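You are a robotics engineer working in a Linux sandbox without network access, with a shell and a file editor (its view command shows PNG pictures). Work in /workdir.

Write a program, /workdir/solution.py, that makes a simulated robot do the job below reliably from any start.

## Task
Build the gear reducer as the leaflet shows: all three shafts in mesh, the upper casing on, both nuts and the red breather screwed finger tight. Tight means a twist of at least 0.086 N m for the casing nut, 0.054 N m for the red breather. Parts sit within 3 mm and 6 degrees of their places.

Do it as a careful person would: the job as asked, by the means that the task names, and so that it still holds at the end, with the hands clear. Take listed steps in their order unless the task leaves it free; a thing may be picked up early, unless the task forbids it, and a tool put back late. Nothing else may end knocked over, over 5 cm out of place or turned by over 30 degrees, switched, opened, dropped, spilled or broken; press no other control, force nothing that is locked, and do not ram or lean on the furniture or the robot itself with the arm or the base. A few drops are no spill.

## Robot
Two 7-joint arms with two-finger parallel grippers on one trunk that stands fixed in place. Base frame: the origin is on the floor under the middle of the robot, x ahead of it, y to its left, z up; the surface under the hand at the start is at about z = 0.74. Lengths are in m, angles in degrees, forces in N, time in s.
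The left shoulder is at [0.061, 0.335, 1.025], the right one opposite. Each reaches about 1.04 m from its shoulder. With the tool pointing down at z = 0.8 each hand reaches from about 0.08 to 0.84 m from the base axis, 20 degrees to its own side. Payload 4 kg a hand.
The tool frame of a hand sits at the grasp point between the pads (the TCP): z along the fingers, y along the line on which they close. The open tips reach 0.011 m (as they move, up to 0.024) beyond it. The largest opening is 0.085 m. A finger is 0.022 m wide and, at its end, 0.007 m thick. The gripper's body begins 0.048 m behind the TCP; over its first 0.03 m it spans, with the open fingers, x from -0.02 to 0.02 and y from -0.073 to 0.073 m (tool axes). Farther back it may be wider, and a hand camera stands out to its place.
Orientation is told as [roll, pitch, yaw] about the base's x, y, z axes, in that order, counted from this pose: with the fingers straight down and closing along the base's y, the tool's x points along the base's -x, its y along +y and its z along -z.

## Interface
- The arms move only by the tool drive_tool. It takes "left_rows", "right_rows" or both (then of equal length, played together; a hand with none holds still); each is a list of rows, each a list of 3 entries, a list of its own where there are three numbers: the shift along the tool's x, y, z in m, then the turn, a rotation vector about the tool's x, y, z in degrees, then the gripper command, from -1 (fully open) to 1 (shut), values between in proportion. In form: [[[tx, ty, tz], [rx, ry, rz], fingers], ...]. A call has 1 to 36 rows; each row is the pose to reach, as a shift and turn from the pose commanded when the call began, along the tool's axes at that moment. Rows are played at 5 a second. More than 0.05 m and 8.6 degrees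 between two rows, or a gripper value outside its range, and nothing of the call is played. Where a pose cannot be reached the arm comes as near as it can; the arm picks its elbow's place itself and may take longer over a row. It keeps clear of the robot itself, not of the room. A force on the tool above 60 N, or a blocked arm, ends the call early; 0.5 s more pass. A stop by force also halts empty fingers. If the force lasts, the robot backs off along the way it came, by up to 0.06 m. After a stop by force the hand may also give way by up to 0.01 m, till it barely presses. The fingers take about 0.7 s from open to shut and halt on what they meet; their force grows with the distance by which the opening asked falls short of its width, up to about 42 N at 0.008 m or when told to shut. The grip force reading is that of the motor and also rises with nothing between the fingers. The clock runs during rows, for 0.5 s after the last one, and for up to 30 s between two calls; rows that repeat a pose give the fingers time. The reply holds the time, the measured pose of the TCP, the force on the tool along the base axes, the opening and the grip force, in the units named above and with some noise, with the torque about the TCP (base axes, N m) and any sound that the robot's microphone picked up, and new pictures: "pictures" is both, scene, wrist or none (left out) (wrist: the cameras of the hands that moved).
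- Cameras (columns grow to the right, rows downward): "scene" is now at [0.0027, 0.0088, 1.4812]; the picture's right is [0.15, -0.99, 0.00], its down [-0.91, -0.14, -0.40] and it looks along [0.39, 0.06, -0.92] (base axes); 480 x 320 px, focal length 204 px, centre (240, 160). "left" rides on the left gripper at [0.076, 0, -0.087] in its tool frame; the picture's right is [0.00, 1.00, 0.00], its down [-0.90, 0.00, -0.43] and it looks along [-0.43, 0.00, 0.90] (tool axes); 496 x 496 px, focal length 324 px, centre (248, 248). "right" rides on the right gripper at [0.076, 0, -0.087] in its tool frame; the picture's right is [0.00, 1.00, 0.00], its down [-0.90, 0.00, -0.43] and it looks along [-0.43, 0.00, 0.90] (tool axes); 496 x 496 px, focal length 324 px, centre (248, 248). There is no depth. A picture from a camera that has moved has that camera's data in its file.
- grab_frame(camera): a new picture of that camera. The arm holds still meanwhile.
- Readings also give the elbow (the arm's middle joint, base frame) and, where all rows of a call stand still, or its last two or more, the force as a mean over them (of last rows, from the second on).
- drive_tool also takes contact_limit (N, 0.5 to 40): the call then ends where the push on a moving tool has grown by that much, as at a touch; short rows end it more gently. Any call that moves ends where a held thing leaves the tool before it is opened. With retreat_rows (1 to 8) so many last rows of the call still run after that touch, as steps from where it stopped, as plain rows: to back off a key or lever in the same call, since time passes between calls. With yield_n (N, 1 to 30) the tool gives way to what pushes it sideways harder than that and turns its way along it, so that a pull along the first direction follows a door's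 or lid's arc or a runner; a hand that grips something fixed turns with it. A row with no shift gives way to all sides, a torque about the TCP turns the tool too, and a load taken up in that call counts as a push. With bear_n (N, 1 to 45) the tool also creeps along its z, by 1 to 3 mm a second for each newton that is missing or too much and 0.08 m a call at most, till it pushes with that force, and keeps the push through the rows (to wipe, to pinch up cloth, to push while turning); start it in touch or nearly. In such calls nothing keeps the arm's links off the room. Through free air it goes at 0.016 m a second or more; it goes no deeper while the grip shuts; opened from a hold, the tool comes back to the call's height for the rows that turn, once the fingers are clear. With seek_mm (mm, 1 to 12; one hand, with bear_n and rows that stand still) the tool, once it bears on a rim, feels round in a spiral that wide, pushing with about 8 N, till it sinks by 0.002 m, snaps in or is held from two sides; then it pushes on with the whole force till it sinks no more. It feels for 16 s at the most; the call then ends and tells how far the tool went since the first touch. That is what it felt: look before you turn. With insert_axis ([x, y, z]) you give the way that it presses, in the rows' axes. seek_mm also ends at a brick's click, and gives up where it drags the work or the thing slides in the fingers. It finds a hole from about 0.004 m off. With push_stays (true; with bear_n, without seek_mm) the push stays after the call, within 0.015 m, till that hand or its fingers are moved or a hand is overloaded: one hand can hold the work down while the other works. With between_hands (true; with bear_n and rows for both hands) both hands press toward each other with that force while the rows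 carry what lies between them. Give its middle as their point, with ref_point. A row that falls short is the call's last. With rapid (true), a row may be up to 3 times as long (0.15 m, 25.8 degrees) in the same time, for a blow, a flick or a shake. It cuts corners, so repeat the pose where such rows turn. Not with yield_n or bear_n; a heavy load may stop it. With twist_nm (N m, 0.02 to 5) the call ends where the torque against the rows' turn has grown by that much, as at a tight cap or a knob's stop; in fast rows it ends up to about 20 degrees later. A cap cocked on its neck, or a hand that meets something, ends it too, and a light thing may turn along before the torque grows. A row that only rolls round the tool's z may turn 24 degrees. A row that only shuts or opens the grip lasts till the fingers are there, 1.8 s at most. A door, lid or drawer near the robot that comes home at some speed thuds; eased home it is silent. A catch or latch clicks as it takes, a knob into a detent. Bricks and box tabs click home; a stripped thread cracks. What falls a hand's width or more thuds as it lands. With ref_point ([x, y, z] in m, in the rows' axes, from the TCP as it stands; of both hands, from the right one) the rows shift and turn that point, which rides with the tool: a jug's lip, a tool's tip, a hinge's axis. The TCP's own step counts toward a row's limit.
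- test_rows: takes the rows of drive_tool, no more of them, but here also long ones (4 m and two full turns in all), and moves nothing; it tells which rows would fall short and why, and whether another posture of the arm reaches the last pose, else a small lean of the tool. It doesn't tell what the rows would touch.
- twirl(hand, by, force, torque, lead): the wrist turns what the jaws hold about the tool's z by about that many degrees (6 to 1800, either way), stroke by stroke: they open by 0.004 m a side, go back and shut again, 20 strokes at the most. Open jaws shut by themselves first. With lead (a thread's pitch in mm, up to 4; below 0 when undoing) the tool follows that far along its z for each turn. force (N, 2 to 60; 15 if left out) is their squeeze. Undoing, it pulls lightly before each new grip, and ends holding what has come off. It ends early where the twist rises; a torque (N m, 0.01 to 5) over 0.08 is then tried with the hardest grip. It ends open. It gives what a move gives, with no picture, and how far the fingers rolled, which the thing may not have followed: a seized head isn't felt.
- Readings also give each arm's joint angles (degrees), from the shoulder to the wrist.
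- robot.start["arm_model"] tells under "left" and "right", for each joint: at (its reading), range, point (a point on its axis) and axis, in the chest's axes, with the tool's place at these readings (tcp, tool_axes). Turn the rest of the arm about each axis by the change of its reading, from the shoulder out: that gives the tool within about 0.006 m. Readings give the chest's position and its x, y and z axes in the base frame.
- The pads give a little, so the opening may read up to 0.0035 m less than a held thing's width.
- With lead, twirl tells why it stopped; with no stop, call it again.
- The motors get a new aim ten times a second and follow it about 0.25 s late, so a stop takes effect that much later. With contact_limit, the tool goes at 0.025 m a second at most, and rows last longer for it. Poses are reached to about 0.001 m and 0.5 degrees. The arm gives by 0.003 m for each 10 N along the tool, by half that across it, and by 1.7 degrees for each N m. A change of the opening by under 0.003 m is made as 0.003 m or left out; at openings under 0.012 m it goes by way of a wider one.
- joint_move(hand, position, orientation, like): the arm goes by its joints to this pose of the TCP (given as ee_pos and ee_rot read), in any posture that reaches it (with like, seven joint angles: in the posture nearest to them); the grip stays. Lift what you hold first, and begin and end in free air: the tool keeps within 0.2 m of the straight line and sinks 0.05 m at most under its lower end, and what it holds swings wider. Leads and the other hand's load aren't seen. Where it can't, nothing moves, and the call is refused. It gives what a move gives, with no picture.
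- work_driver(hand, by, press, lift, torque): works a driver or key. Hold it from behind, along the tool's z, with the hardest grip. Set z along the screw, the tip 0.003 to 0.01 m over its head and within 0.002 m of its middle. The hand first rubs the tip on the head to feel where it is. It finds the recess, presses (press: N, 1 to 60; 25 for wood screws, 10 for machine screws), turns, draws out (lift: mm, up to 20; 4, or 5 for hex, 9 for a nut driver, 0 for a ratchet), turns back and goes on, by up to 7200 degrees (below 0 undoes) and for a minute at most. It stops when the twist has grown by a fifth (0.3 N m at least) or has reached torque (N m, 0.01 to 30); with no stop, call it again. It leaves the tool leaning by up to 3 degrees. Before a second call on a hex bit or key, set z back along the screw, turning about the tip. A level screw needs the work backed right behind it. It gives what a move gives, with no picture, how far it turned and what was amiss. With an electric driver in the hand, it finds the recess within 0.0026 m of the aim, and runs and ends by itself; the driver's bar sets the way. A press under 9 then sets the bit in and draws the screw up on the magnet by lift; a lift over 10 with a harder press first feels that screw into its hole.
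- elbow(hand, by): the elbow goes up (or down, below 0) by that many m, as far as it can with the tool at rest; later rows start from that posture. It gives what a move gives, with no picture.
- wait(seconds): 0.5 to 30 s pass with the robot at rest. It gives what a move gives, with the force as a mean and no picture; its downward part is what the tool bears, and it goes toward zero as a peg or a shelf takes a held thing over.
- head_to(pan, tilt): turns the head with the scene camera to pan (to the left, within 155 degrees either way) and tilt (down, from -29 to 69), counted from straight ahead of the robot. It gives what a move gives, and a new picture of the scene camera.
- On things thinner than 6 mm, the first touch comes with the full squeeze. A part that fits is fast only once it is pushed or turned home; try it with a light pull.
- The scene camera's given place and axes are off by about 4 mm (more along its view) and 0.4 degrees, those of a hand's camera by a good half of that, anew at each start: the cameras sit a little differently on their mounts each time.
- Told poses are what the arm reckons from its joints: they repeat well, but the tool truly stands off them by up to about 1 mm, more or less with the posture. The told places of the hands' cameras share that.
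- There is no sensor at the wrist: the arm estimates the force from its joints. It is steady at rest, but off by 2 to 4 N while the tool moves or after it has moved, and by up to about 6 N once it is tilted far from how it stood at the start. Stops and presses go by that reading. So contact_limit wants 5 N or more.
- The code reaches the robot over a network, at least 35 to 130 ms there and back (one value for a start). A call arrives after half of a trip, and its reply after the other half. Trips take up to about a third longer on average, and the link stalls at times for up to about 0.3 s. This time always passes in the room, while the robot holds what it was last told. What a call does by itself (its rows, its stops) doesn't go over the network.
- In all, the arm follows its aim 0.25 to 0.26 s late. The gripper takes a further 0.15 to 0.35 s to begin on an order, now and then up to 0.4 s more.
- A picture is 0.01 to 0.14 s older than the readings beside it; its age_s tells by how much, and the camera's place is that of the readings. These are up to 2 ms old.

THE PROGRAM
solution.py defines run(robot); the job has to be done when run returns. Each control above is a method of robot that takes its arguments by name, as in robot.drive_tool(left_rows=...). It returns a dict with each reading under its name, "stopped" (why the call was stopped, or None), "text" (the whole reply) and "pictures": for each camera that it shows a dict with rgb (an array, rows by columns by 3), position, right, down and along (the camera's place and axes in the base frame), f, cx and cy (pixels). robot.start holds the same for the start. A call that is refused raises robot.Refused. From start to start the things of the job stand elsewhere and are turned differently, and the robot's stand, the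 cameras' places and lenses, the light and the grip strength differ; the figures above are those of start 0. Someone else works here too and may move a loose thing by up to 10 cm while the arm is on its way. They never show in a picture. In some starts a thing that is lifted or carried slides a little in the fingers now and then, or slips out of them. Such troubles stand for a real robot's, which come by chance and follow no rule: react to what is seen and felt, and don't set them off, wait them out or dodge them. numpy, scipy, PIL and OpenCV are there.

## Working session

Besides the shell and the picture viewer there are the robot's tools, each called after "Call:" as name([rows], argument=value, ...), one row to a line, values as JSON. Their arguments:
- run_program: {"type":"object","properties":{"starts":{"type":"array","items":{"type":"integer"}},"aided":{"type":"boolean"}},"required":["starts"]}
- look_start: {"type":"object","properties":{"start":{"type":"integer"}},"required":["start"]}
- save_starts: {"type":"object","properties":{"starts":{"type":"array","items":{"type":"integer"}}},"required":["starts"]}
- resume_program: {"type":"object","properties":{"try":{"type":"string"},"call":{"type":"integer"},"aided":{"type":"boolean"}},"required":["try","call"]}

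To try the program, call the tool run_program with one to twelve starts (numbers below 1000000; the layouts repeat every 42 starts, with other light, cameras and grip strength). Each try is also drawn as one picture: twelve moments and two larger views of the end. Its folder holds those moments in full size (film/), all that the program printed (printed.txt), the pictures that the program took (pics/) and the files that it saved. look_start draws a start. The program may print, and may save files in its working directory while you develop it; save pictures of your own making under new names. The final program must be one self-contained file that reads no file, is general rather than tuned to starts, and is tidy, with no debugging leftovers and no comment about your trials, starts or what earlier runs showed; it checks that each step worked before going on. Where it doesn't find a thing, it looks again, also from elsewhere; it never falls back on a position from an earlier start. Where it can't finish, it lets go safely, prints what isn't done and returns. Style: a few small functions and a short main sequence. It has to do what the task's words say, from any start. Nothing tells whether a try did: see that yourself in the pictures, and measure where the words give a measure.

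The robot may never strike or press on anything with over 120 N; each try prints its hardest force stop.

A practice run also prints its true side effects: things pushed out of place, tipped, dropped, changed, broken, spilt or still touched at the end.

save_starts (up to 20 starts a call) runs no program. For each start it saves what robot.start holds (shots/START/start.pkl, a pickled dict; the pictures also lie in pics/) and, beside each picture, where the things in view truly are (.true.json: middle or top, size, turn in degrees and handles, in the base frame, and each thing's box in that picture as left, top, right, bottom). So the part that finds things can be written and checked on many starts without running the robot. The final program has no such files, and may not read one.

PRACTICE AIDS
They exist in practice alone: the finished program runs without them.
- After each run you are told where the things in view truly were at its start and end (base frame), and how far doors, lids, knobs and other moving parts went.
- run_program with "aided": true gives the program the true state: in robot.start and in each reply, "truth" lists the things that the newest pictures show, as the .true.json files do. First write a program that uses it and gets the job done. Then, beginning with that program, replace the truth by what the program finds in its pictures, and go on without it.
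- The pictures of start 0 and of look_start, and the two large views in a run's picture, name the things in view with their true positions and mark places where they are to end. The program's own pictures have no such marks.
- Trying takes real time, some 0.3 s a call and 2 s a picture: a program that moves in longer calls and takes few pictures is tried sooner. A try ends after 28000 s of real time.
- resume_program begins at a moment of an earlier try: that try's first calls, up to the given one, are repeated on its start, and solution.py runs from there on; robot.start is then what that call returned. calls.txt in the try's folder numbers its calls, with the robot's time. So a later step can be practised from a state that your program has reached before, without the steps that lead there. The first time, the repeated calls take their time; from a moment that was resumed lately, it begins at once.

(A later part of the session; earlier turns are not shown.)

```bash
cd /workdir && ls && ls src dev && wc -l src/*.py && cat dev/build.py && ls runs | tail -8
```

```text
dev
pics
runs
shots
solution.py
src
start0
dev:
aided.py
b1.py
b2.py
ba.py
base.py
build.py
c1.py
cal0.npy
cals.pkl
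cl.py
col.py
core.py
d1.py
d2.py
d3.py
det.py
drop.py
e1.py
e2.py
e3.py
e4.py
e5.py
e6.py
e7.py
e8.py
ed.py
ev.sh
f1.py
f2.py
f3.py
f4.py
final.py
g1.py
g2.py
g3.py
gt.pkl
gt.py
gt.txt
handshot.py
hooks.py
l.sh
lib.py
m.png
m1.png
m2.png
main1.py
main2.py
mc.py
models.py
mont.py
mount0.pkl
mount1.pkl
mount10.pkl
mount11.pkl
mount12.pkl
mount13.pkl
mount14.pkl
mount15.pkl
mount16.pkl
mount18.pkl
mount19.pkl
mount2.pkl
mount20.pkl
mount21.pkl
mount22.pkl
mount23.pkl
mount24.pkl
mount25.pkl
mount26.pkl
mount27.pkl
mount29.pkl
mount3.pkl
mount4.pkl
mount5.pkl
mount6.pkl
mount7.pkl
mount8.pkl
mount9.pkl
o1.py
o1.txt
o2.py
o2.txt
o3.py
o4.py
p1.py
p2.py
p3.py
p30.py
p31.py
p32.py
p33.py
p34.py
p35.py
p36.py
p37.py
p38.py
p39.py
p4.py
p40.py
p41.py
p5.py
pk.py
q1.py
r1.py
reg.py
reg.txt
res.py
rss.py
s.py
sc.py
sheet.py
sheet0.png
sheet10.png
sheet20.png
slips.py
src_017
src_018
src_022
src_027
src_029
src_031
src_034
src_039
src_old
t1.py
t10.py
t11.py
t12.py
t13.py
t2.py
t3.py
t30.py
t31.py
t32.py
t33.py
t34.py
t35.py
t36.out
t36.py
t4.py
t40.py
t41.py
t42.py
t43.py
t44.py
t5.py
t6.py
t7.py
t8.py
t9.py
t_ik.py
tab.py
tri.py
tw.sh
vm.py
w1.py
x_tw.py

src:
a_geom.py
b_shape.py
c_parts.py
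d_sight.py
e_find.py
f_arm.py
g_plan.py
h_steps.py
   95 src/a_geom.py
   93 src/b_shape.py
  107 src/c_parts.py
  176 src/d_sight.py
  264 src/e_find.py
  166 src/f_arm.py
  248 src/g_plan.py
  604 src/h_steps.py
 1753 total
import sys,glob,re
parts=sorted(glob.glob('/workdir/src/*.py'))+sys.argv[1:]
text='\n\n'.join(open(f).read().strip('\n')+'\n' for f in parts)
if not sys.argv[1:]:
    text=re.sub(r'^ +note\(.*\)\n','',text,flags=re.M)
    assert 'note(' not in text and '_p(' not in text
open('/workdir/solution.py','w').write(text)
040_start139
041_start140
041_start141
041_start142
041_start143
041_start144
041_start145
042_start145
```

```bash
cd /workdir && python3 dev/build.py && sed -n 1,480p solution.py
```

```text
"""Builds the gear reducer: three shafts, the upper casing, two nuts and the breather."""
import functools
import itertools
from contextlib import suppress
from dataclasses import dataclass, field

import cv2
import numpy as np
from scipy.linalg import block_diag
from scipy.ndimage import binary_fill_holes, maximum_filter1d, uniform_filter1d
from scipy.sparse.csgraph import dijkstra
from scipy.spatial import ConvexHull, cKDTree
from scipy.spatial.transform import Rotation

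MM = 0.001
DEG = np.pi / 180
BENCH = 0.74
X, Y, Z = np.eye(3)
DOWN = np.diag([-1.0, 1.0, -1.0])
norm = np.linalg.norm


# ---------------------------------------------------------------- poses

def unit(v):
    return np.asarray(v, float) / max(norm(v), 1e-12)


def rot(vector):
    return Rotation.from_rotvec(vector).as_matrix()


def rotvec(matrix):
    return Rotation.from_matrix(np.array(matrix)).as_rotvec()


def wrap(angle, period=2 * np.pi):
    return (angle + period / 2) % period - period / 2


def pose(p=(0, 0, 0), R=np.eye(3)):
    T = np.eye(4)
    T[:3, :3], T[:3, 3] = R, p
    return T


def inv(T):
    return pose(-T[:3, :3].T @ T[:3, 3], T[:3, :3].T)


def place(T, points):
    return np.asarray(points, float) @ T[:3, :3].T + T[:3, 3]


def shifted(T, by):
    return pose(T[:3, 3] + by, T[:3, :3])


def turned(T, by, about=None):
    """T turned by a rotation vector in the outer axes, about a point (its own origin if none)."""
    about = T[:3, 3] if about is None else about
    return pose(about + rot(by) @ (T[:3, 3] - about), rot(by) @ T[:3, :3])


def swing(a, b):
    """The least rotation vector that takes direction a to direction b."""
    cross = np.cross(a, b)
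    return unit(cross) * np.arctan2(norm(cross), np.dot(a, b))


def frame(y, z):
    """Axes with this y, and z as near to the given one as it can be."""
    x = unit(np.cross(y, z))
    return np.column_stack([x, unit(y), np.cross(x, unit(y))])


def nudged(T, step):
    return pose(T[:3, 3] + step[:3], rot(step[3:6]) @ T[:3, :3])


def difference(A, B):
    """The step, a shift and a rotation vector, that nudges B to A."""
    return np.r_[A[:3, 3] - B[:3, 3], rotvec(A[:3, :3] @ B[:3, :3].T)]


def levelled(T):
    """T with its z pointing straight up, or down if that is nearer."""
    return turned(T, swing(T[:3, 2], Z * np.sign(T[2, 2])))


def gap(A, B):
    """Distance and angle between two poses."""
    return norm(A[:3, 3] - B[:3, 3]), norm(rotvec(A[:3, :3].T @ B[:3, :3]))


# ---------------------------------------------------------------- shapes

def box(xs, ys, zs):
    return np.array(list(itertools.product(xs, ys, zs)), float)


def ring(radius, z, x=0.0, y=0.0, sides=32, phase=0.0):
    a = np.arange(sides) * 2 * np.pi / sides + phase
    return np.column_stack([x + radius * np.cos(a), y + radius * np.sin(a), np.full(sides, z)])


def drum(radius, zs, x=0.0, y=0.0, sides=32):
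    return np.vstack([ring(radius, z, x, y, sides) for z in zs])


def slab(outline, ys):
    """An outline in x and z, drawn out along y."""
    return np.array([(x, y, z) for x, z in outline for y in ys], float)


class Shape:
    """A thing made of convex solids, each a colour and its corners in mm, and of rims drawn on it.

    A rim is a ring of points on a face with the sign of that face's normal along z.
    """

    def __init__(self, solids, rims=(), step=1.5 * MM):
        self.colours = [colour for colour, _ in solids]
        self.corners = [np.asarray(points) * MM for _, points in solids]
        hulls = [ConvexHull(points) for points in self.corners]
        planes = [np.unique(hull.equations.round(7), axis=0) for hull in hulls]
        self.planes = np.vstack(planes)
        self.first = np.cumsum([0] + [len(p) for p in planes[:-1]])
        self.middles = np.array([points.mean(0) for points in self.corners])
        lines = [(*line, k) for k, hull in enumerate(hulls) for line in self._creases(hull)]
        lines += [(a * MM, b * MM, side * Z, side * Z, -1)
                  for points, side in rims for a, b in zip(points, np.roll(points, 1, 0))]
        rows = []
        for a, b, n1, n2, k in lines:
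            count = max(1, round(norm(b - a) / step))
            rows += [(*(a + (b - a) * (i + 0.5) / count), *unit(b - a), *n1, *n2, k) for i in range(count)]
        rows = np.array(rows)
        inside = self.depths(rows[:, :3]) < 0.05 * MM
        inside[np.arange(len(rows)), rows[:, 12].astype(int)] = False
        rows = rows[~inside.any(1) | (rows[:, 12] < 0)]
        self.points, self.tangents, self.n1, self.n2 = np.split(rows[:, :12], 4, axis=1)
        bend = np.sum(self.n1 * self.n2, 1)
        self.sharp = (bend < np.cos(25 * DEG)) | (rows[:, 12] < 0)
        self.radius, self.low, self.high = norm(self.points, axis=1).max(), self.points.min(0), self.points.max(0)

    @staticmethod
    def _creases(hull):
        for i, neighbours in enumerate(hull.neighbors):
            for k, j in enumerate(neighbours):
                n1, n2 = hull.equations[i, :3], hull.equations[j, :3]
                if j > i and n1 @ n2 < 0.99999:
                    yield *hull.points[np.delete(hull.simplices[i], k)], n1, n2

    def depths(self, points):
        """How far each point is outside each solid (below 0: inside)."""
        return np.maximum.reduceat(points @ self.planes[:, :3].T + self.planes[:, 3], self.first, axis=1)

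    def distances(self, points, reach):
        """How far each point is outside the shape (below 0: inside); points beyond this reach count as that far."""
        result = np.full(len(points), reach)
        near = np.all((points > self.low - reach) & (points < self.high + reach), axis=1)
        if near.any():
            result[near] = np.minimum(self.depths(points[near]).min(1), reach)
        return result

    def near_line(self, eye, points):
        """Whether a line from the eye to any of the points passes through the sphere round this shape."""
        rays = points - eye
        t = np.clip(-rays @ eye / np.sum(rays ** 2, 1), 0, 1)
        return norm(eye + rays * t[:, None], axis=1).min() < self.radius

    def hides(self, eye, points, grown):
        """Which points this shape, grown by that much, hides from the eye."""
        a = (self.planes[:, :3] @ eye + self.planes[:, 3] - grown).astype(np.float32)
        b = (points @ self.planes[:, :3].T + self.planes[:, 3] - grown).astype(np.float32)
        t = a / np.where(a == b, 1e-12, a - b)
        enter = np.where(a > 0, np.where(b > 0, 2, t), 0)
        leave = np.where((a <= 0) & (b > 0), t, 1)
        return (np.maximum.reduceat(enter, self.first, 1) < np.minimum.reduceat(leave, self.first, 1)).any(1)

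    def edges(self, eye):
        """Indices of the edge points that show from the eye."""
        front1 = np.sum((eye - self.points) * self.n1, 1) > 0
        front2 = np.sum((eye - self.points) * self.n2, 1) > 0
        index = np.flatnonzero((front1 != front2) | (self.sharp & front1))
        return index[~self.hides(eye, self.points[index], -0.15 * MM)]


# ---------------------------------------------------------------- the parts (mm)

STUDS = (100, -100)
SEATS = (37, -8, -53)
SPLIT, STUD_TOP, BOSS, VENT_X, VENT_Z = 54, 31, 22, 14, 47.8
BOTH = (-1, 1)


def lower_casing():
    """Origin in the split plane, midway between the studs; x towards the output end."""
    solids = [("steel", box((-134, 134), (-59.8, 59.8), (-53, -43.4))),
              ("green", box((-96, 91.3), (-44, 44), (-52.9, -38.4)))]
    solids += [("green", box(xs, (-19.2, 19.2), (-38.4, 0))) for xs in ((-82, -76.4), (73, 79))]
    seats = sorted(SEATS)
    walls = [-82, *[x + s * 13.5 for x in seats for s in BOTH], 79]
    lips = [-72, *[x + s * 8 for x in seats for s in BOTH], 56]
    for s in BOTH:
        solids += [("green", box((s * 114.9, -82 if s < 0 else 79), (-14.8, 14.8), (-10.6, 0))),
                   ("steel", drum(4.6, (0, STUD_TOP), s * STUDS[0])),
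                   ("green", box((-82, 79), (s * 19.2, s * 28.3), (-38.4, -12)))]
        solids += [("steel", drum(4.2, (-38.4, -35), x, s * 38, 12)) for x in (-85, 82.2)]
        solids += [("steel", drum(radius, zs, x, s * 48.1, sides)) for x in (-123.2, 123.2)
                   for radius, zs, sides in ((8.1, (-43.4, -42.5), 16), (7, (-42.5, -37), 6))]
        for i in range(0, 8, 2):
            a, b = walls[i:i + 2]
            outline = [(a, 0), (b, 0), (min(b + 9, 79), -12), (max(a - 9, -82), -12)]
            solids += [("green", slab(outline, (s * 19.2, s * 28.3))),
                       ("green", box(lips[i:i + 2], (s * 29.8, s * 32.3), (-7, 0.4)))]
    return Shape(solids, step=3 * MM)


def upper_casing():
    """Origin and axes as those of the lower casing, once it is on."""
    hood = [(x + r * np.cos(a), r * np.sin(a) + 1.1 * (0 < a < 3))
            for x, r in ((-55, 24.5), (-8.9, 38.75), (37.7, 38.75)) for a in np.linspace(0, np.pi, 17)]
    sides = [(-71.4, 0), (-71.4, 13.4), (-66.4, 18.4), (50.2, 18.4), (55.2, 13.4), (55.2, 0)]
    solids = [slab(hood, (-23.75, 23.75)), slab(sides, (-33, 33)), drum(10.4, (30, VENT_Z), VENT_X),
              np.vstack([drum(13.9, (0, 7.5), x) for x in STUDS]), *[drum(11.8, (7.5, BOSS), x) for x in STUDS]]
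    holes = [ring(5.7, BOSS, x) for x in STUDS] + [ring(5.7, VENT_Z, VENT_X)]
    return Shape([("green", s) for s in solids], [(hole, 1) for hole in holes], step=2 * MM)


def gear(colour, teeth, side, phase=0.0):
    zs, pitch = (2.1 * side, 15.9 * side), 1.25 * teeth
    flank = ((pitch - 3.6, 2.2 if teeth > 12 else 1.8), (pitch - 0.4, 1.9), (pitch + 2.25, 0.65))
    tooth = np.array([(x, s * y, z) for x, y in flank for s in BOTH for z in zs])
    turns = np.arange(teeth) * 2 * np.pi / teeth + phase
    return [(colour, drum(pitch - 3.15, zs, sides=24))] + [(colour, tooth @ rot(Z * a).T) for a in turns]


def shaft(gears, end=None):
    """Origin midway between the bearings, z along the axis, the long end towards -z."""
    solids = [drum(12.85, (s * 20.4, s * 27.7)) for s in BOTH] + [drum(7, (-20.4, 20.4), sides=24)]
    solids += [drum(4.8, (-27.7, -end), sides=24)] if end else []
    seals = [(ring(r, s * 27.7), s) for s in BOTH for r in (7, 10.5)]
    return Shape([("steel", s) for s in solids] + gears, seals)


def breather():
    """Origin under the hexagon, z towards the cap, x towards a flat."""
    return Shape([("red", drum(4.45, (-7, 0))), ("red", drum(10.9, (0, 8.8), sides=6)[:, [1, 0, 2]]),
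                  ("steel", drum(6, (8.8, 11.85))),
                  ("red", np.vstack([drum(9.85, (11.85, 16)), ring(6.65, 18.85)]))], step=MM)


def nut():
    """Origin in the middle, x towards a flat; made of wedges round the bore."""
    def wedge(middle):
        return [(r * np.cos(a), r * np.sin(a), z) for a in (middle + np.array([-7.5, 0, 7.5])) * DEG
                for r in (5.6, 8.1 / np.cos(wrap(a, 60 * DEG))) for z in (-4.8, 4.8)]

    return Shape([("steel", wedge(middle)) for middle in range(0, 360, 15)], step=MM)


def tip_reach(width):
    """How far the finger tips reach beyond the TCP at an opening, both in m."""
    return np.sqrt(0.0575 ** 2 - (width / 2 - 0.0055) ** 2) - 0.033


@functools.cache
def hand_shape(width, wrist=False):
    """The gripper at an opening in whole mm, with or without the wrist and its camera, in the tool's axes."""
    y, t = width / 2, tip_reach(width * MM) / MM
    solids = [box((-20, 20), (-38, 38), (-78, -48)), drum(44, (-150, -78), sides=12)]
    if wrist:
        solids += [drum(48, (-350, -150), sides=12), box((40, 80), (-45, 45), (-160, -120)),
                   box((-58, -30), (-20, 20), (-122, -78)),
                   slab(((40, -120), (40, -100), (88, -80), (95, -120)), (-22, 22))]
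    for s in BOTH:
        pad = [(k * x, z) for k in BOTH for x, z in ((11, t - 37.5), (11, t - 3), (8, t))]
        solids += [slab(pad, (s * y, s * (y + 7.5))),
                   box((-7.5, 7.5), (s * (y + 7.5), s * (y + 14)), (t - 40, t - 5))]
        for half, ends in ((19.5, ((y + 7.5, t - 44), (12.7, -77))), (13.5, ((y + 25, t - 51), (y + 7.5, t - 44))),
                           (13.5, ((y + 25, t - 51), (62, -85), (31, -85)))):
            solids += [np.vstack([drum(7, (-half, half), s * a, b, sides=8)[:, [2, 0, 1]] for a, b in ends])]
    return Shape([("black", s) for s in solids], step=4 * MM)


LOWER, UPPER, BREATHER, NUT = lower_casing(), upper_casing(), breather(), nut()
OUTPUT, PINION = shaft(gear("gold", 24, 1), 58), shaft(gear("steel", 12, 1), 55.8)
COUNTER = shaft(gear("steel", 24, 1) + gear("steel", 12, -1, -7.5 * DEG))
BLOCK = Shape([("white", box((-25, 25), (-22, 22), (-11.5, 0)))], [(ring(5.6, 0), 1)])
REST = Shape([("wood", box((-105, 105), (-34, 34), (0, 4)))]
             + [("wood", box((-105, 105), (s * 19.5, s * 28.5), (4, 36))) for s in BOTH], step=3 * MM)
LEAFLET = Shape([("white", np.vstack([box((-210, 210), (-96.5, 96.5), (0,)), box((-210, 210), (53,), (265,))]))],
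                step=6 * MM)


# ---------------------------------------------------------------- fitting shapes to pictures

FREE, LEVEL = (20, 20, 20, 30, 30, 30), (20, 20, 20, 0.05, 0.05, 30)


def ramp(x, nought, one):
    return np.clip((x - nought) / (one - nought), 0, 1)


def camera_pose(picture):
    u, _, vt = np.linalg.svd(np.column_stack([picture["right"], picture["down"], picture["along"]]))
    return pose(picture["position"], u @ vt)


class View:
    """A picture with the pose of its camera, and the things (shape, pose) known to be in the way or on the bench."""

    def __init__(self, picture, told, mount=np.eye(4), blockers=(), known=()):
        self.told, self.mount, self.blockers, self.known = told, mount, list(blockers), list(known)
        self.rgb, self.f = picture["rgb"], picture["f"]
        self.centre = np.array([picture["cx"], picture["cy"]]) - 0.5
        self.size = np.array(self.rgb.shape[1::-1])

    @property
    def T(self):
        return self.told @ self.mount

    @property
    def eye(self):
        return self.T[:3, 3]

    def pixels(self, points):
        q = place(inv(self.T), points)
        return q[..., :2] / np.maximum(q[..., 2:], MM) * self.f + self.centre

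    def on_plane(self, pixels, z):
        rays = np.insert((np.asarray(pixels) - self.centre) / self.f, 2, 1, axis=-1) @ self.T[:3, :3].T
        return self.eye + rays * (z - self.eye[2]) / np.minimum(rays[..., 2:], -0.01)

    def shows(self, points, others=()):
        """Which points lie in the picture with nothing in front of them."""
        uv = self.pixels(points)
        free = np.all((uv > 3) & (uv < self.size - 4), axis=1)
        for shape, T in [*self.blockers, *others]:
            if free.any() and shape.near_line(place(inv(T), self.eye), place(inv(T), points[free])):
                free[free] = ~shape.hides(place(inv(T), self.eye), place(inv(T), points[free]), 0.2 * MM)
        return free

    def covered(self, bodies, colours=None, grown=3):
        """The mask of the pixels that these (shape, pose) cover, or their solids of some colours."""
        mask = np.zeros(self.rgb.shape[:2], np.uint8)
        for shape, T in bodies:
            for colour, corners in zip(shape.colours, shape.corners):
                points = place(T, corners)
                points = points[(points - self.eye) @ self.T[:3, 2] > 0.01]
                if len(points) > 2 and (colours is None or colour in colours):
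                    cv2.fillConvexPoly(mask, cv2.convexHull(self.pixels(points).round().astype(np.int32)), 1)
        return cv2.dilate(mask, np.ones((2 * grown + 1,) * 2, np.uint8)) > 0

    def within(self, zone):
        """The mask of the pixels that look at a zone of the bench, given by two corners."""
        spots = self.on_plane(np.dstack(np.meshgrid(*map(np.arange, self.size))), BENCH)[..., :2]
        return np.all((spots > zone[0]) & (spots < zone[1]), axis=2)

    def colours(self):
        """For each colour, how much each pixel has it (0 to 1), judged against the bench."""
        logs = np.log(cv2.GaussianBlur(self.rgb.astype(np.float32), (0, 0), 1.0) + 8)
        free = ~self.covered(self.blockers + self.known)
        bench = self.within([(0.25, -0.58), (0.69, 0.58)]) & free
        r, g, b = cv2.split(logs - np.median(logs[bench if bench.mean() > 0.05 else free], axis=0))
        green, warm, light = g - (r + b) / 2, ramp(r - b, 0.3, 0.5), (r + g + b) / 3
        grey = ramp(green, -0.02, -0.055) * (1 - warm)
        glint = ramp(abs(light - cv2.medianBlur(light, 5)) + abs(light - cv2.blur(light, (9, 9))), 0.1, 0.25)
        bright = np.maximum(ramp(light, -0.4, -0.1) * ramp(r - b, -0.02, 0.05), ramp(light, 0.15, 0.3))
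        shares = {"green": ramp(green, 0.05, 0.12) * ramp(r - b, 0.3, 0.1), "gold": warm * ramp(green, 0.06, 0.13),
                  "wood": warm * ramp(abs(green), 0.16, 0.08), "red": warm * ramp(green, -0.15, -0.3),
                  "white": grey * bright, "steel": np.maximum(grey, glint * (1 - warm) * ramp(green, 0.08, 0.03))}
        return {colour: share.astype(np.float16) for colour, share in shares.items()}

    def slopes(self):
        """How brightness and hue change along the columns and the rows, in 32nds; raised where it is dark."""
        r, g, b = cv2.split(cv2.GaussianBlur(self.rgb.astype(np.float32), (0, 0), 0.7))
        channels = np.dstack([(r + g + b) / 3, 2 * g - r - b, r - b])
        gain = np.clip(200 / (cv2.GaussianBlur(channels[..., 0], (0, 0), 6) + 30), 1, 3)
        return [(cv2.Scharr(channels, -1, i, 1 - i) * gain[..., None]).astype(np.int16) for i in (1, 0)]

    def edges_of(self, shape, T, others=()):
        index = shape.edges(place(inv(T), self.eye))
        return index[self.shows(place(T, shape.points[index]), others)]

    def match(self, points, tangents, sigma):
        """For each edge point: the nearest edge's offset, its weight, and how the point's shift changes it."""
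        uv = self.pixels(points)
        along = self.pixels(points + tangents * 0.1 * MM) - uv
        n = along[:, ::-1] * (1, -1) / np.maximum(norm(along, axis=1, keepdims=True), 1e-9)
        steps = np.arange(-np.ceil(2.5 * sigma) - 1, np.ceil(2.5 * sigma) + 2)
        grid = (uv[:, None] + steps[:, None] * n[:, None]).astype(np.float32)
        gx, gy = [cv2.remap(g, grid, None, cv2.INTER_LINEAR) / 32 for g in self.slopes]
        across = norm(gx * n[:, 0, None, None] + gy * n[:, 1, None, None], axis=2)
        parallel = (across ** 2 / (np.sum(gx ** 2 + gy ** 2, 2) + 1e-6))[:, 1:-1]
        low, mid, high = across[:, :-2], across[:, 1:-1], across[:, 2:]
        offset = steps[1:-1] + np.clip(0.5 * (low - high) / np.minimum(low - 2 * mid + high, -1e-6), -0.5, 0.5)
        weight = (mid >= low) * (mid > high) * mid ** 2 / (mid ** 2 + 36) * parallel ** 3
        weight = weight * np.exp(-0.5 * (offset / sigma) ** 2)
        best = np.arange(len(uv)), weight.argmax(1)
        q = place(inv(self.T), points)
        rate = np.column_stack([n, -np.sum(n * q[:, :2], 1) / q[:, 2]]) * self.f / q[:, 2:] @ self.T[:3, :3].T
        return offset[best], weight[best], rate

    def edge_support(self, shape, T, others):
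        """How well the picture has the shape's edges, in the direction in which it has them least (0 to 1)."""
        index = self.edges_of(shape, T, others)
        if len(index) <= 10:
            return 0
        _, weight, rate = self.match(place(T, shape.points[index]), shape.tangents[index] @ T[:3, :3].T, 1.2)
        shares = (rate @ self.T[:3, :3] @ ring(1, 0, sides=8).T) ** 4
        return np.min(weight @ shares / shares.sum(0))

    def colour_support(self, shape, T):
        """How well the picture has each of the shape's colours where only that one would show (0 to 1)."""
        masks = {colour: self.covered([(shape, T)], {colour}, 0) for colour in set(shape.colours)}
        masks = {colour: mask & (sum(masks.values()) == 1) for colour, mask in masks.items()}
        return np.mean([self.colours[colour][mask].mean() for colour, mask in masks.items() if mask.sum() > 30] or 0)


def stiffness(slack, axes=np.eye(3)):
    """The pull that keeps a pose within this slack (three mm, three degrees) along these axes."""
    both = np.kron(np.eye(2), axes)
    return both @ np.diag((np.array(slack) * np.repeat((MM, DEG), 3)) ** -2.0) @ both.T


def refine(shape, T, views, slack=FREE, sigmas=(4, 3, 2, 1.5, 1, 1), others=(), axes=np.eye(3)):
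    """The pose near T at which the shape's edges lie on those of the pictures, and how well in each (0 to 1)."""
    start, seen_at, pull = T, None, stiffness(slack, axes)
    for sigma in sigmas:
        if seen_at is None or np.any(np.array(gap(T, seen_at)) > (1.5 * MM, 2 * DEG)):
            seen_at, indices = T, [view.edges_of(shape, T, others) for view in views]
        H, b = pull.copy(), -pull @ difference(T, start)
        scores = np.zeros(len(views))
        for k, (view, index) in enumerate(zip(views, indices)):
            if len(index) > 10:
                points = place(T, shape.points[index])
                offset, weight, rate = view.match(points, shape.tangents[index] @ T[:3, :3].T, sigma)
                J = np.hstack([rate, np.cross(points - T[:3, 3], rate)])
                H += (J.T * weight) @ J / sigma ** 2
                b += (J.T * weight) @ offset / sigma ** 2
                scores[k] = weight.mean()
        T = nudged(T, np.linalg.solve(H, b))
    return T, scores


def fit_mounts(groups, T):
    """From each camera's views of the lower casing: the score, the casing's pose, and each camera's true seat."""
    seats, T = np.zeros((len(groups), 6)), levelled(pose((*T[:2, 3], BENCH + SPLIT * MM), T[:3, :3]))
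    for sigma in (6, 6, 5, 4, 4, 3, 3, 2, 2, 1.5, 1, 1, 1):
        H = block_diag(stiffness((100, 100, 0.001, 0.001, 0.001, 30)), *[stiffness((5, 5, 5, 1, 1, 1))] * len(seats))
        b, weights = np.zeros(len(H)), []
        for k, view in [(k, view) for k, views in enumerate(groups) for view in views]:
            view.mount = nudged(np.eye(4), seats[k])
            index = view.edges_of(LOWER, T)
            if len(index) < 30:
                continue
            points, R = place(T, LOWER.points[index]), view.T[:3, :3]
            offset, weight, rate = view.match(points, LOWER.tangents[index] @ T[:3, :3].T, sigma)
            J = np.zeros((len(index), len(H)))
            J[:, :6] = np.hstack([rate, np.cross(points - T[:3, 3], rate)])
            J[:, 6 * k + 6:6 * k + 12] = -np.hstack([rate @ R, np.cross(points - view.eye, rate) @ R])
            H += (J.T * weight) @ J / sigma ** 2
            b += (J.T * weight) @ offset / sigma ** 2
            weights.extend(weight)
        step = np.linalg.solve(H, b).reshape(-1, 6)
        T, seats = nudged(T, step[0]), seats + step[1:]
    return np.mean(weights or 0), T, [nudged(np.eye(4), seat) for seat in seats]


# ---------------------------------------------------------------- finding things

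SEEN, LIKE = 0.3, 0.2
REACH = np.array([(0.12, -0.7), (0.91, 0.7)])


@dataclass(eq=False)
```

```bash
cd /workdir && sed -n 480,910p solution.py
```

```text
@dataclass(eq=False)
class Part:
    """A thing on the bench.

    period: the turn after which it looks the same. rests: the ways in which it may lie. T: its pose as last seen.
    anchor: the pose of a thing that is fixed in place, as measured from many sides.
    """
    name: str
    shape: Shape
    period: float = 0.0
    rests: tuple = ((0, 0),)
    T: np.ndarray = None
    anchor: np.ndarray = None
    handled: bool = False
    fitted: bool = False
    misses: list = field(default_factory=list)

    def trust(self, T):
        """Falls each time that a close look near this pose has not shown the part."""
        return 0.6 ** sum(gap(T, U)[0] < 0.03 for U in self.misses)


def ranked(results):
    return sorted(results, key=lambda result: -result[0])


def over_bench(shape, T):
    return place(T, shape.points)[:, 2].min() - BENCH


def clearance(body, obstacles, floor=BENCH):
    """How far a (shape, pose) keeps from the obstacles and from the floor, up to 25 mm."""
    shape, T = body
    points = place(T, shape.points)
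    least = points[:, 2].min() - floor
    for other, U in obstacles:
        least = min(least, other.distances(place(inv(U), points), 0.025).min(),
                    shape.distances(place(inv(T) @ U, other.points), 0.025).min())
    return least


def lying(shape, tilt, lift=0, roll=0):
    """The pose of a shape that lies so many mm over the bench, turned about its y and x by so many degrees."""
    R = rot(Y * tilt * DEG) @ rot(X * roll * DEG)
    return pose(Z * (BENCH + lift * MM - (shape.points @ R[2]).min()), R)


def two_planes(shown, could):
    return (np.dstack([shown * could, could]) * 255).astype(np.uint8)


def evidence(view, colour, known, zone):
    """A picture of two planes: where the colour shows, and where it could."""
    shown = view.colours[colour]
    alike = view.covered(known, {colour, "white", "steel"})
    could = ~view.covered(view.blockers, grown=6) & (~view.covered(known) | ((shown > 0.5) & ~alike))
    return two_planes(shown, could & view.within(zone))


def level_grid(zone, cell):
    return np.dstack(np.meshgrid(*[np.arange(low, high, cell) for low, high in zone.T]))


def from_above(views, pictures, grid, z, doubt=0.05):
    """For each point of a level grid, the mean of the pictures that could show it."""
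    corners = np.array([(0, 0), (100, 0), (0, 100), (100, 100)], np.float32)
    total = 0
    for view, picture in zip(views, pictures):
        pixels = view.centre + corners - 50
        cells = (view.on_plane(pixels, z)[:, :2] - grid[0, 0]) / (grid[1, 1] - grid[0, 0])
        warp = cv2.getPerspectiveTransform(pixels.astype(np.float32), cells.astype(np.float32))
        total += cv2.warpPerspective(picture, warp, grid.shape[1::-1]) / np.float32(255)
    return total[..., 0] / (total[..., 1] + doubt)


def bare_bench(views):
    """A level grid, and the mask of its points that are bare bench."""
    grid = level_grid(REACH, 0.01)
    pictures = [two_planes(1 - np.max(list(view.colours.values()), axis=0), ~view.covered(view.blockers, grown=6))
                for view in views]
    bare = from_above(views, pictures, grid, BENCH) > 0.74
    labels = cv2.connectedComponents(bare.astype(np.uint8), connectivity=4)[1]
    return grid, labels == np.bincount(labels[labels > 0], minlength=1).argmax()


def stencils(shape, T, heights, cell):
    """For each colour and height a filter: plus within the shape, minus in a band round its outline."""
    steps = np.arange(-int(shape.radius / cell) - 4, int(shape.radius / cell) + 5) * cell
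    points = np.stack(np.meshgrid(heights, steps, steps, indexing="ij")[::-1], axis=-1)
    depths = np.array([shape.depths(place(inv(T), row)) for row in points.reshape(-1, len(steps), 3)])
    inside = depths.min(2).reshape(points.shape[:3]) < cell / 4
    colours = np.array(shape.colours)[depths.argmin(2)].reshape(inside.shape)
    away = cv2.distanceTransform((~binary_fill_holes(inside.any(0))).astype(np.uint8), cv2.DIST_L2, 3)
    band = (away > 1) & (away < 4)
    shares = {colour: (inside & (colours == colour)) / inside.sum() for colour in set(shape.colours)}
    return {(colour, z): (plus - band / band.sum() * plus.sum()).astype(np.float32)
            for colour, layers in shares.items() for z, plus in zip(heights, layers) if plus.any()}


def guesses(part, views, known, zone):
    """(promise, pose) for the ways of resting in a zone of the bench in which the part best fills its colours."""
    shape, found = part.shape, []
    cell = np.clip(shape.radius / 16, 1.5 * MM, 8 * MM)
    grid = level_grid(zone, cell)
    pictures = {colour: [evidence(view, colour, known, zone) for view in views] for colour in set(shape.colours)}
    for rest in [lying(shape, *rest) for rest in part.rests]:
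        zs = place(rest, shape.points)[:, 2]
        heights = zs.min() + min(np.ptp(zs), 0.08) * np.array([0.1, 0.3, 0.5, 0.7, 0.9])
        layers = {(colour, z): from_above(views, pictures[colour], grid, z) ** 3
                  for colour in pictures for z in heights}
        on_end = part.period and abs(rest[2, 2]) >= 0.99
        turns = [0] if on_end else np.arange(0, 360, 10 if shape.radius > 0.1 else 15)
        for T in [turned(rest, Z * turn * DEG) for turn in turns]:
            fill = sum(cv2.filter2D(layers[key], -1, stencil, borderType=cv2.BORDER_CONSTANT)
                       for key, stencil in stencils(shape, T, heights, cell).items())
            peaks = (fill > 0.12) & (fill == cv2.dilate(fill, np.ones((9, 9))))
            found += [(value, shifted(T, (*spot, 0))) for value, spot in zip(fill[peaks], grid[peaks])]
    places = []
    for fill, T in ranked(found)[:1000]:
        here = next((here for here in places if gap(T, here[0][1])[0] < shape.radius), None)
        if here is None:
            places.append([(fill, T)])
        elif all(gap(T, U)[1] > 25 * DEG if len(here) < 6 else abs(T - U)[2, 2] > 0.1 for _, U in here):
            here.append((fill, T))
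    return [(fill ** 1.5, T) for here in places[:5] for fill, T in here if fill > 0.5 * places[0][0][0]]


def strange_edges(view, known):
    """For eight level directions, a picture of two planes: edges that run that way, and where none is expected."""
    expected = np.zeros(view.rgb.shape[:2], np.uint8)
    for shape, T in known:
        others = [thing for thing in known if thing[1] is not T]
        columns, rows = view.pixels(place(T, shape.points[view.edges_of(shape, T, others)])).round().astype(int).T
        expected[rows, columns] = 1
    could = ~view.covered(view.blockers, grown=6)
    strange = cv2.dilate(expected, np.ones((5, 5))) == 0
    gx, gy = [g / np.float32(32) for g in view.slopes]
    for turn in np.arange(8) * np.pi / 8:
        along = unit((rot(Z * turn) @ X @ view.T[:3, :2]).astype(np.float32))
        across = np.sum((gx * along[1] - gy * along[0]) ** 2, 2)
        clear = across / (across + 36) * (across / (np.sum(gx ** 2 + gy ** 2, 2) + 1e-6)) ** 3
        yield two_planes(cv2.dilate(clear * (0.3 + 0.7 * strange), np.ones((5, 5))), could)


def tumbled_guesses(part, views, known, middle):
    """The poses, any way up, at which the part's edges best meet strange edges in the space round the casing."""
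    shape = part.shape
    cell, reach = np.clip(shape.radius / 22, 2 * MM, 5 * MM), np.array([0.06, 0.134]) + 1.6 * shape.radius
    grid, heights = level_grid(middle[:2] + np.outer(BOTH, reach), cell), np.arange(BENCH, BENCH + 0.14, cell)
    views = sorted(views, key=lambda view: norm(view.eye - middle))[:8]
    pictures = zip(*[strange_edges(view, known) for view in views])
    space = np.array([[from_above(views, planes, grid, z, 1) for z in heights] for planes in pictures])
    for k, z in enumerate(heights):
        points = np.insert(grid, 2, z, axis=2).reshape(-1, 3)
        for other, T in known:
            space[:, k, other.distances(place(inv(T), points), cell).reshape(grid.shape[:2]) < -cell / 2] = -0.5
    corner, found = np.r_[grid[0, 0], BENCH], []
    rolls = [0] if part.period else (0, 20, -20, 45, -45, 90, -90, 180)
    for tilt, roll in itertools.product(range(0, 181, 12) if part.period else (0, 12, -12, 24, -24), rolls):
        R = rot(Y * tilt * DEG) @ rot(X * roll * DEG)
        index = shape.edges(R.T @ Z)
        index = index[abs(shape.tangents[index] @ R[2]) < 0.7]
        index = index[::len(index) // 60 + 1]
        for R in [rot(Z * turn * DEG) @ R for turn in range(0, 360, 10 if shape.radius > 0.02 else 20)]:
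            points, tangents = shape.points[index] @ R.T, shape.tangents[index] @ R.T
            low = np.r_[points.min(0)[:2], (shape.points @ R[2]).min()]
            cells = ((points - low) / cell).round().astype(int)
            ways = (np.arctan2(tangents[:, 1], tangents[:, 0]) / (np.pi / 8)).round().astype(int) % 8
            nx, ny, nz = space.shape[:0:-1] - cells.max(0)
            if nz > 0:
                total = np.zeros((nz, ny, nx), np.float32)
                for way, (i, j, k) in zip(ways, cells):
                    total += space[way, k:k + nz, j:j + ny, i:i + nx]
                best = np.unravel_index(total.argmax(), total.shape)
                found.append((total[best] / len(index), pose(corner + np.multiply(best[::-1], cell) - low, R)))
    chosen = []
    for _, T in ranked(found):
        if len(chosen) < 20 and not any(gap(T, U)[0] < 3 * cell and gap(T, U)[1] < 25 * DEG for U in chosen):
            chosen.append(T)
    return [(1, T) for T in chosen]


def lock_on(part, T, views, slack=FREE, **options):
    """refine, tried from several turns of the part about its axis."""
    spins = np.arange(0, part.period, 5 * DEG if part.period < 1 else 20 * DEG) if part.period else [0]
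    tries = [refine(part.shape, T @ pose(R=rot(Z * spin)), views, slack, **options) for spin in spins]
    return max(tries, key=lambda result: result[1].mean())


def clearest(views, shape, T, known):
    """The three views, at most, that show the shape best."""
    points = place(T, shape.points[::max(1, len(shape.points) // 60)])
    shares = np.array([view.shows(points, known).mean() for view in views])
    order = np.argsort([norm(view.eye - T[:3, 3]) for view in views] / np.maximum(shares, 0.01) ** 2)
    return [views[k] for k in order[:3] if shares[k] > max(0.6 * shares.max(), 0.25)]


def likeness(shape, T, views, known):
    """How well the shape at this pose accounts for the edges and the colours that the views show (0 to 1)."""
    near = clearest(views, shape, T, known)
    solid = [(other, U) for other, U in known if not {shape, other} & {UPPER, REST, BLOCK}]
    if not near or clearance((shape, T), solid) < -3 * MM - 0.05 * shape.radius:
        return 0
    total = sum(view.edge_support(shape, T, known) * view.colour_support(shape, T) ** 0.5 for view in near)
    return total / max(len(near), 1.6)


def best_of(part, guessed, views, known, slack=FREE):
    """Of these (promise, pose), fitted to the views, the pose that is the most like the part, after its score."""
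    tries, results = [], [(0, 0, None)]
    for promise, T in guessed:
        near = clearest(views, part.shape, T, known)
        if near:
            T = refine(part.shape, T, near, slack, (8, 6, 4, 3, 2), known)[0]
            tries.append((promise * part.trust(T) * likeness(part.shape, T, views, known), promise, T, near))
    for _, promise, T, near in ranked(tries)[:4]:
        T = lock_on(part, T, near, slack, others=known)[0]
        score = likeness(part.shape, T, views, known)
        score *= (score > LIKE) * part.trust(T)
        results.append((promise * score, score, T))
    return ranked(results)[0][1:]


def find(part, views, known, casing=None):
    """The pose of a part that lies somewhere on the bench, or anyhow round the casing if that is given; or None."""
    slack = LEVEL if len(part.rests) == 1 else (20, 20, 6, 30, 30, 30)
    grid, bare = bare_bench(views)
    zone = np.percentile(grid[bare], (1, 99), axis=0)
    results = [best_of(part, guesses(part, views, known, zone), views, known, slack)]
    if casing is not None:
        results.append(best_of(part, tumbled_guesses(part, views, known, casing[:3, 3]), views, known))
    return ranked(results)[0][1]


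def bare_spots(views):
    """Points of the bench with nothing near them."""
    grid, bare = bare_bench(views)
    roomy = cv2.blur(bare.astype(np.float32), (11, 11), borderType=cv2.BORDER_CONSTANT) > 0.9
    return np.insert(grid[::3, ::3][roomy[::3, ::3]], 2, BENCH, axis=1)


def find_leaflet(view):
    """The pose of the leaflet's stand whose outline holds the most white, or None."""
    worth = binary_fill_holes(view.colours["white"] > 0.4) - 0.4

    def value(x, y, yaw):
        T = pose((x, y, BENCH), rot(Z * yaw * DEG))
        return worth[view.covered([(LEAFLET, T)], grown=0)].sum(), T

    best, steps = (0.85, 0, -90), np.array([0.04, 0.08, 8])
    for reach in (6, 2, 2, 2):
        best = max((best + steps * k for k in itertools.product(range(-reach, reach + 1), repeat=3)),
                   key=lambda spot: value(*spot)[0])
        steps /= 2.5
    total, T = value(*best)
    return T if total > 300 else None


# ---------------------------------------------------------------- the arms

OPEN = 0.085
POSTURE = np.radians([0, 45, 0, 85, 0, 80, 0])


class Failed(Exception):
    """A step did not work."""


def lean_and_yaw(R):
    lean = swing(-Z, R[:, 2])
    upright = rot(-lean) @ R @ DOWN
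    return lean, np.arctan2(upright[1, 0], upright[0, 0])


def downward(yaw):
    return rot(Z * yaw) @ DOWN


def backed(T, by):
    """A tool pose drawn back along the fingers."""
    return shifted(T, -T[:3, 2] * by)


class Arm:
    """One arm: its last readings, its kinematics and its moves."""

    def __init__(self, robot, side):
        self.robot, self.side, self.sign = robot, side, 1 if side == "left" else -1
        self.read(robot.start)
        model, chest = robot.start["arm_model"][side], np.array(robot.start["chest position"])
        self.zero, self.limits = np.radians(model["at"]), np.radians(model["range"])
        self.axes, self.pivots = np.array([unit(a) for a in model["axis"]]), model["point"] + chest
        self.rest = pose(model["tcp"] + chest, self.T[:3, :3])
        self.lens = inv(self.T) @ camera_pose(robot.start["pictures"][side])
        self.mount, self.opening, self.load = np.eye(4), OPEN, None

    def read(self, reply):
        angles = Rotation.from_euler("xyz", reply[self.side + "_ee_rot"], degrees=True)
        self.T = self.aim = pose(reply[self.side + "_ee_pos"], angles.as_matrix() @ DOWN)
        self.joints, self.width = np.radians(reply[self.side + "_joint angles"]), reply[self.side + "_width"]
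        self.force, self.reply = np.array(reply[self.side + "_wrist_force"]), reply

    def forward(self, joints):
        """The tool's places, axes and Jacobians for rows of joint angles."""
        R, t = np.tile(np.eye(3), (len(joints), 1, 1)), np.zeros((len(joints), 3))
        axes, pivots = [], []
        for axis, pivot, angles in zip(self.axes, self.pivots, (joints - self.zero).T):
            axes.append(R @ axis)
            pivots.append(R @ pivot + t)
            R = R @ rot(np.outer(angles, axis))
            t = pivots[-1] - R @ pivot
        p, axes = R @ self.rest[:3, 3] + t, np.array(axes)
        J = np.concatenate([np.cross(axes, p - np.array(pivots)), 0.3 * axes], axis=2)
        return p, R @ self.rest[:3, :3], J.transpose(1, 2, 0)

    def solve(self, poses):
        """Joint angles for tool poses, and the angle left to the nearest limit (below 0: out of reach)."""
        poses = np.array(poses)
        joints = np.tile(POSTURE, (len(poses), 1))
        for k in range(40):
            p, R, J = self.forward(joints)
            error = np.hstack([poses[:, :3, 3] - p, 0.3 * rotvec(poses[:, :3, :3] @ R.transpose(0, 2, 1))])
            ease = np.array([1, 1, 1, 1, 1, 1, 0.01]) * 0.02 * 0.8 ** k + 1e-5
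            b = np.einsum("nij,ni->nj", J, error) + ease * (POSTURE - joints)
            step = np.linalg.solve(J.transpose(0, 2, 1) @ J + np.diag(ease + 3e-4), b[..., None])[..., 0]
            joints += step / np.maximum(1, abs(step).max(1, keepdims=True) / 0.4)
            joints[:, 3], joints[:, 6] = np.maximum(joints[:, 3], 0.1), wrap(joints[:, 6])
        spare = np.minimum(joints - self.limits[:, 0], self.limits[:, 1] - joints)
        spare[:, 3] = np.minimum(spare[:, 3], joints[:, 3] - 15 * DEG)
        return joints, np.minimum(spare.min(1), abs(joints[:, 5]) - 12 * DEG) - (norm(error, axis=1) > 2 * MM)

    def path(self, A, B, step=0.035, turn=8 * DEG):
        """Poses from A to B that keep off the shoulder and turn the way round that the last joint allows."""
        (lean, yaw), (lean_b, yaw_b) = lean_and_yaw(A[:3, :3]), lean_and_yaw(B[:3, :3])
        spin, line = wrap(yaw_b - yaw), np.linspace(A[:3, 3], B[:3, 3], 50)
        if abs(spin) > 10 * DEG or gap(A, B)[0] > 0.1:
            first, last = self.solve([A, B])[0][:, 6]
            wanted = self.sign * ((self.joints[6] if norm((A - self.T)[:2]) < 0.05 else first) - last)
            spin, out = wanted + wrap(spin - wanted), line[:, :2] - self.pivots[0, :2]
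            away = norm(out, axis=1)
            line[:, :2] += out * np.maximum(min(0.36, away[0], away[-1]) / away - 1, 0)[:, None]
        run = np.r_[0, np.cumsum(norm(np.diff(line, axis=0), axis=1))]
        count = int(max(run[-1] / step, (abs(spin) + norm(lean_b - lean)) / turn)) + 1
        return [pose([np.interp(k * run[-1], run, values) for values in line.T],
                     rot(lean + (lean_b - lean) * k) @ downward(yaw + spin * k))
                for k in np.arange(1, count + 1) / count]

    def route(self, targets, **speed):
        poses = [self.aim]
        for target in targets:
            poses += self.path(poses[-1], target, **speed)
        return poses

    def rows(self, poses):
        """The rows for these poses, with turns that run on beyond half a turn."""
        fingers, turn, rows = float(np.clip(1 - 2 * self.opening / OPEN, -1, 1)), np.zeros(3), []
        for T in inv(self.aim) @ poses:
            short = rotvec(T[:3, :3]) / DEG
            turn = min((short + unit(short) * more for more in (0, -360, 360)), key=lambda one: norm(one - turn))
            rows.append([T[:3, 3].tolist(), turn.tolist(), fingers])
        return {self.side + "_rows": rows}

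    def reaches(self, targets):
        """Asks the robot whether the arm would get through the targets."""
        poses = self.route(targets, step=0.12, turn=40 * DEG)
        rows = self.rows(poses[::-len(poses) // 36][::-1])
        try:
            return "every row is in reach" in self.robot.test_rows(**rows)["text"]
        except self.robot.Refused:
            return False

    def drive(self, poses, **options):
        """Plays the poses; says whether the last was reached."""
        while poses:
            count = len(list(itertools.takewhile(lambda T: gap(self.aim, T)[1] < 160 * DEG, poses[:36])))
            self.read(self.robot.drive_tool(**self.rows(poses[:count]), **options))
            last, poses = poses[count - 1], poses[count:]
            if self.reply["stopped"] or np.any(np.array(gap(self.T, last)) > (5 * MM, 3 * DEG)):
                return False
            if "bear_n" not in options:
                self.aim = nudged(last, 0.25 * difference(self.T, last))
        return True

    def go(self, *targets, **speed):
        """Moves through the targets; where the arm falls short it raises its elbow and goes on."""
        poses = self.route(targets, **speed)
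        for _ in range(3):
            if self.drive(poses[1:] + poses[-1:]):
                return
            if self.reply["stopped"]:
                break
            nearest = np.argmin([np.dot(gap(self.T, T), (1, 0.2)) for T in poses])
            self.raise_elbow()
            poses = [self.aim, *self.path(self.aim, poses[nearest], **speed), *poses[nearest + 1:]]
        raise Failed(f"the {self.side} arm: " + (self.reply["stopped"] or "it fell short").split(";")[0])

    def raise_elbow(self):
        """Brings the arm back to the posture that solve() reckons with, if it has strayed from it."""
        if abs(self.joints[2]) > 30 * DEG:
            self.read(self.robot.elbow(hand=self.side, by=0.2))

    def feel(self, target, limit=10, step=3 * MM):
        """Moves gently to the target, or to a touch that is felt twice; gives the distance that is left."""
        left = gap(self.T, target)[0]
        for _ in range(4):
            arrived = self.drive(self.path(self.aim, target, step, 3 * DEG), contact_limit=limit)
            before, left = left, gap(self.T, target)[0]
            if arrived or left < 2.5 * MM or before - left < MM:
                break
        return left

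    def fingers(self, opening):
        self.opening = opening
        self.drive([self.aim] * 3)

    def picture(self, known=()):
        self.drive([self.aim], pictures="wrist")
        hand = hand_shape(round(self.width / MM)), self.T
        return View(self.reply["pictures"][self.side], self.T @ self.lens, self.mount, [hand], known)

    def facing(self, point, R, distance):
        """The tool pose with these axes from which the camera has the point in the middle of its picture."""
        return pose(point - R @ (self.lens[:3, 3] + self.lens[:3, 2] * distance), R)


# ---------------------------------------------------------------- grips and ways

HOVER = 0.045
PLAY = 0.011
MARGIN = 0.012
ACROSS = 0.27
```

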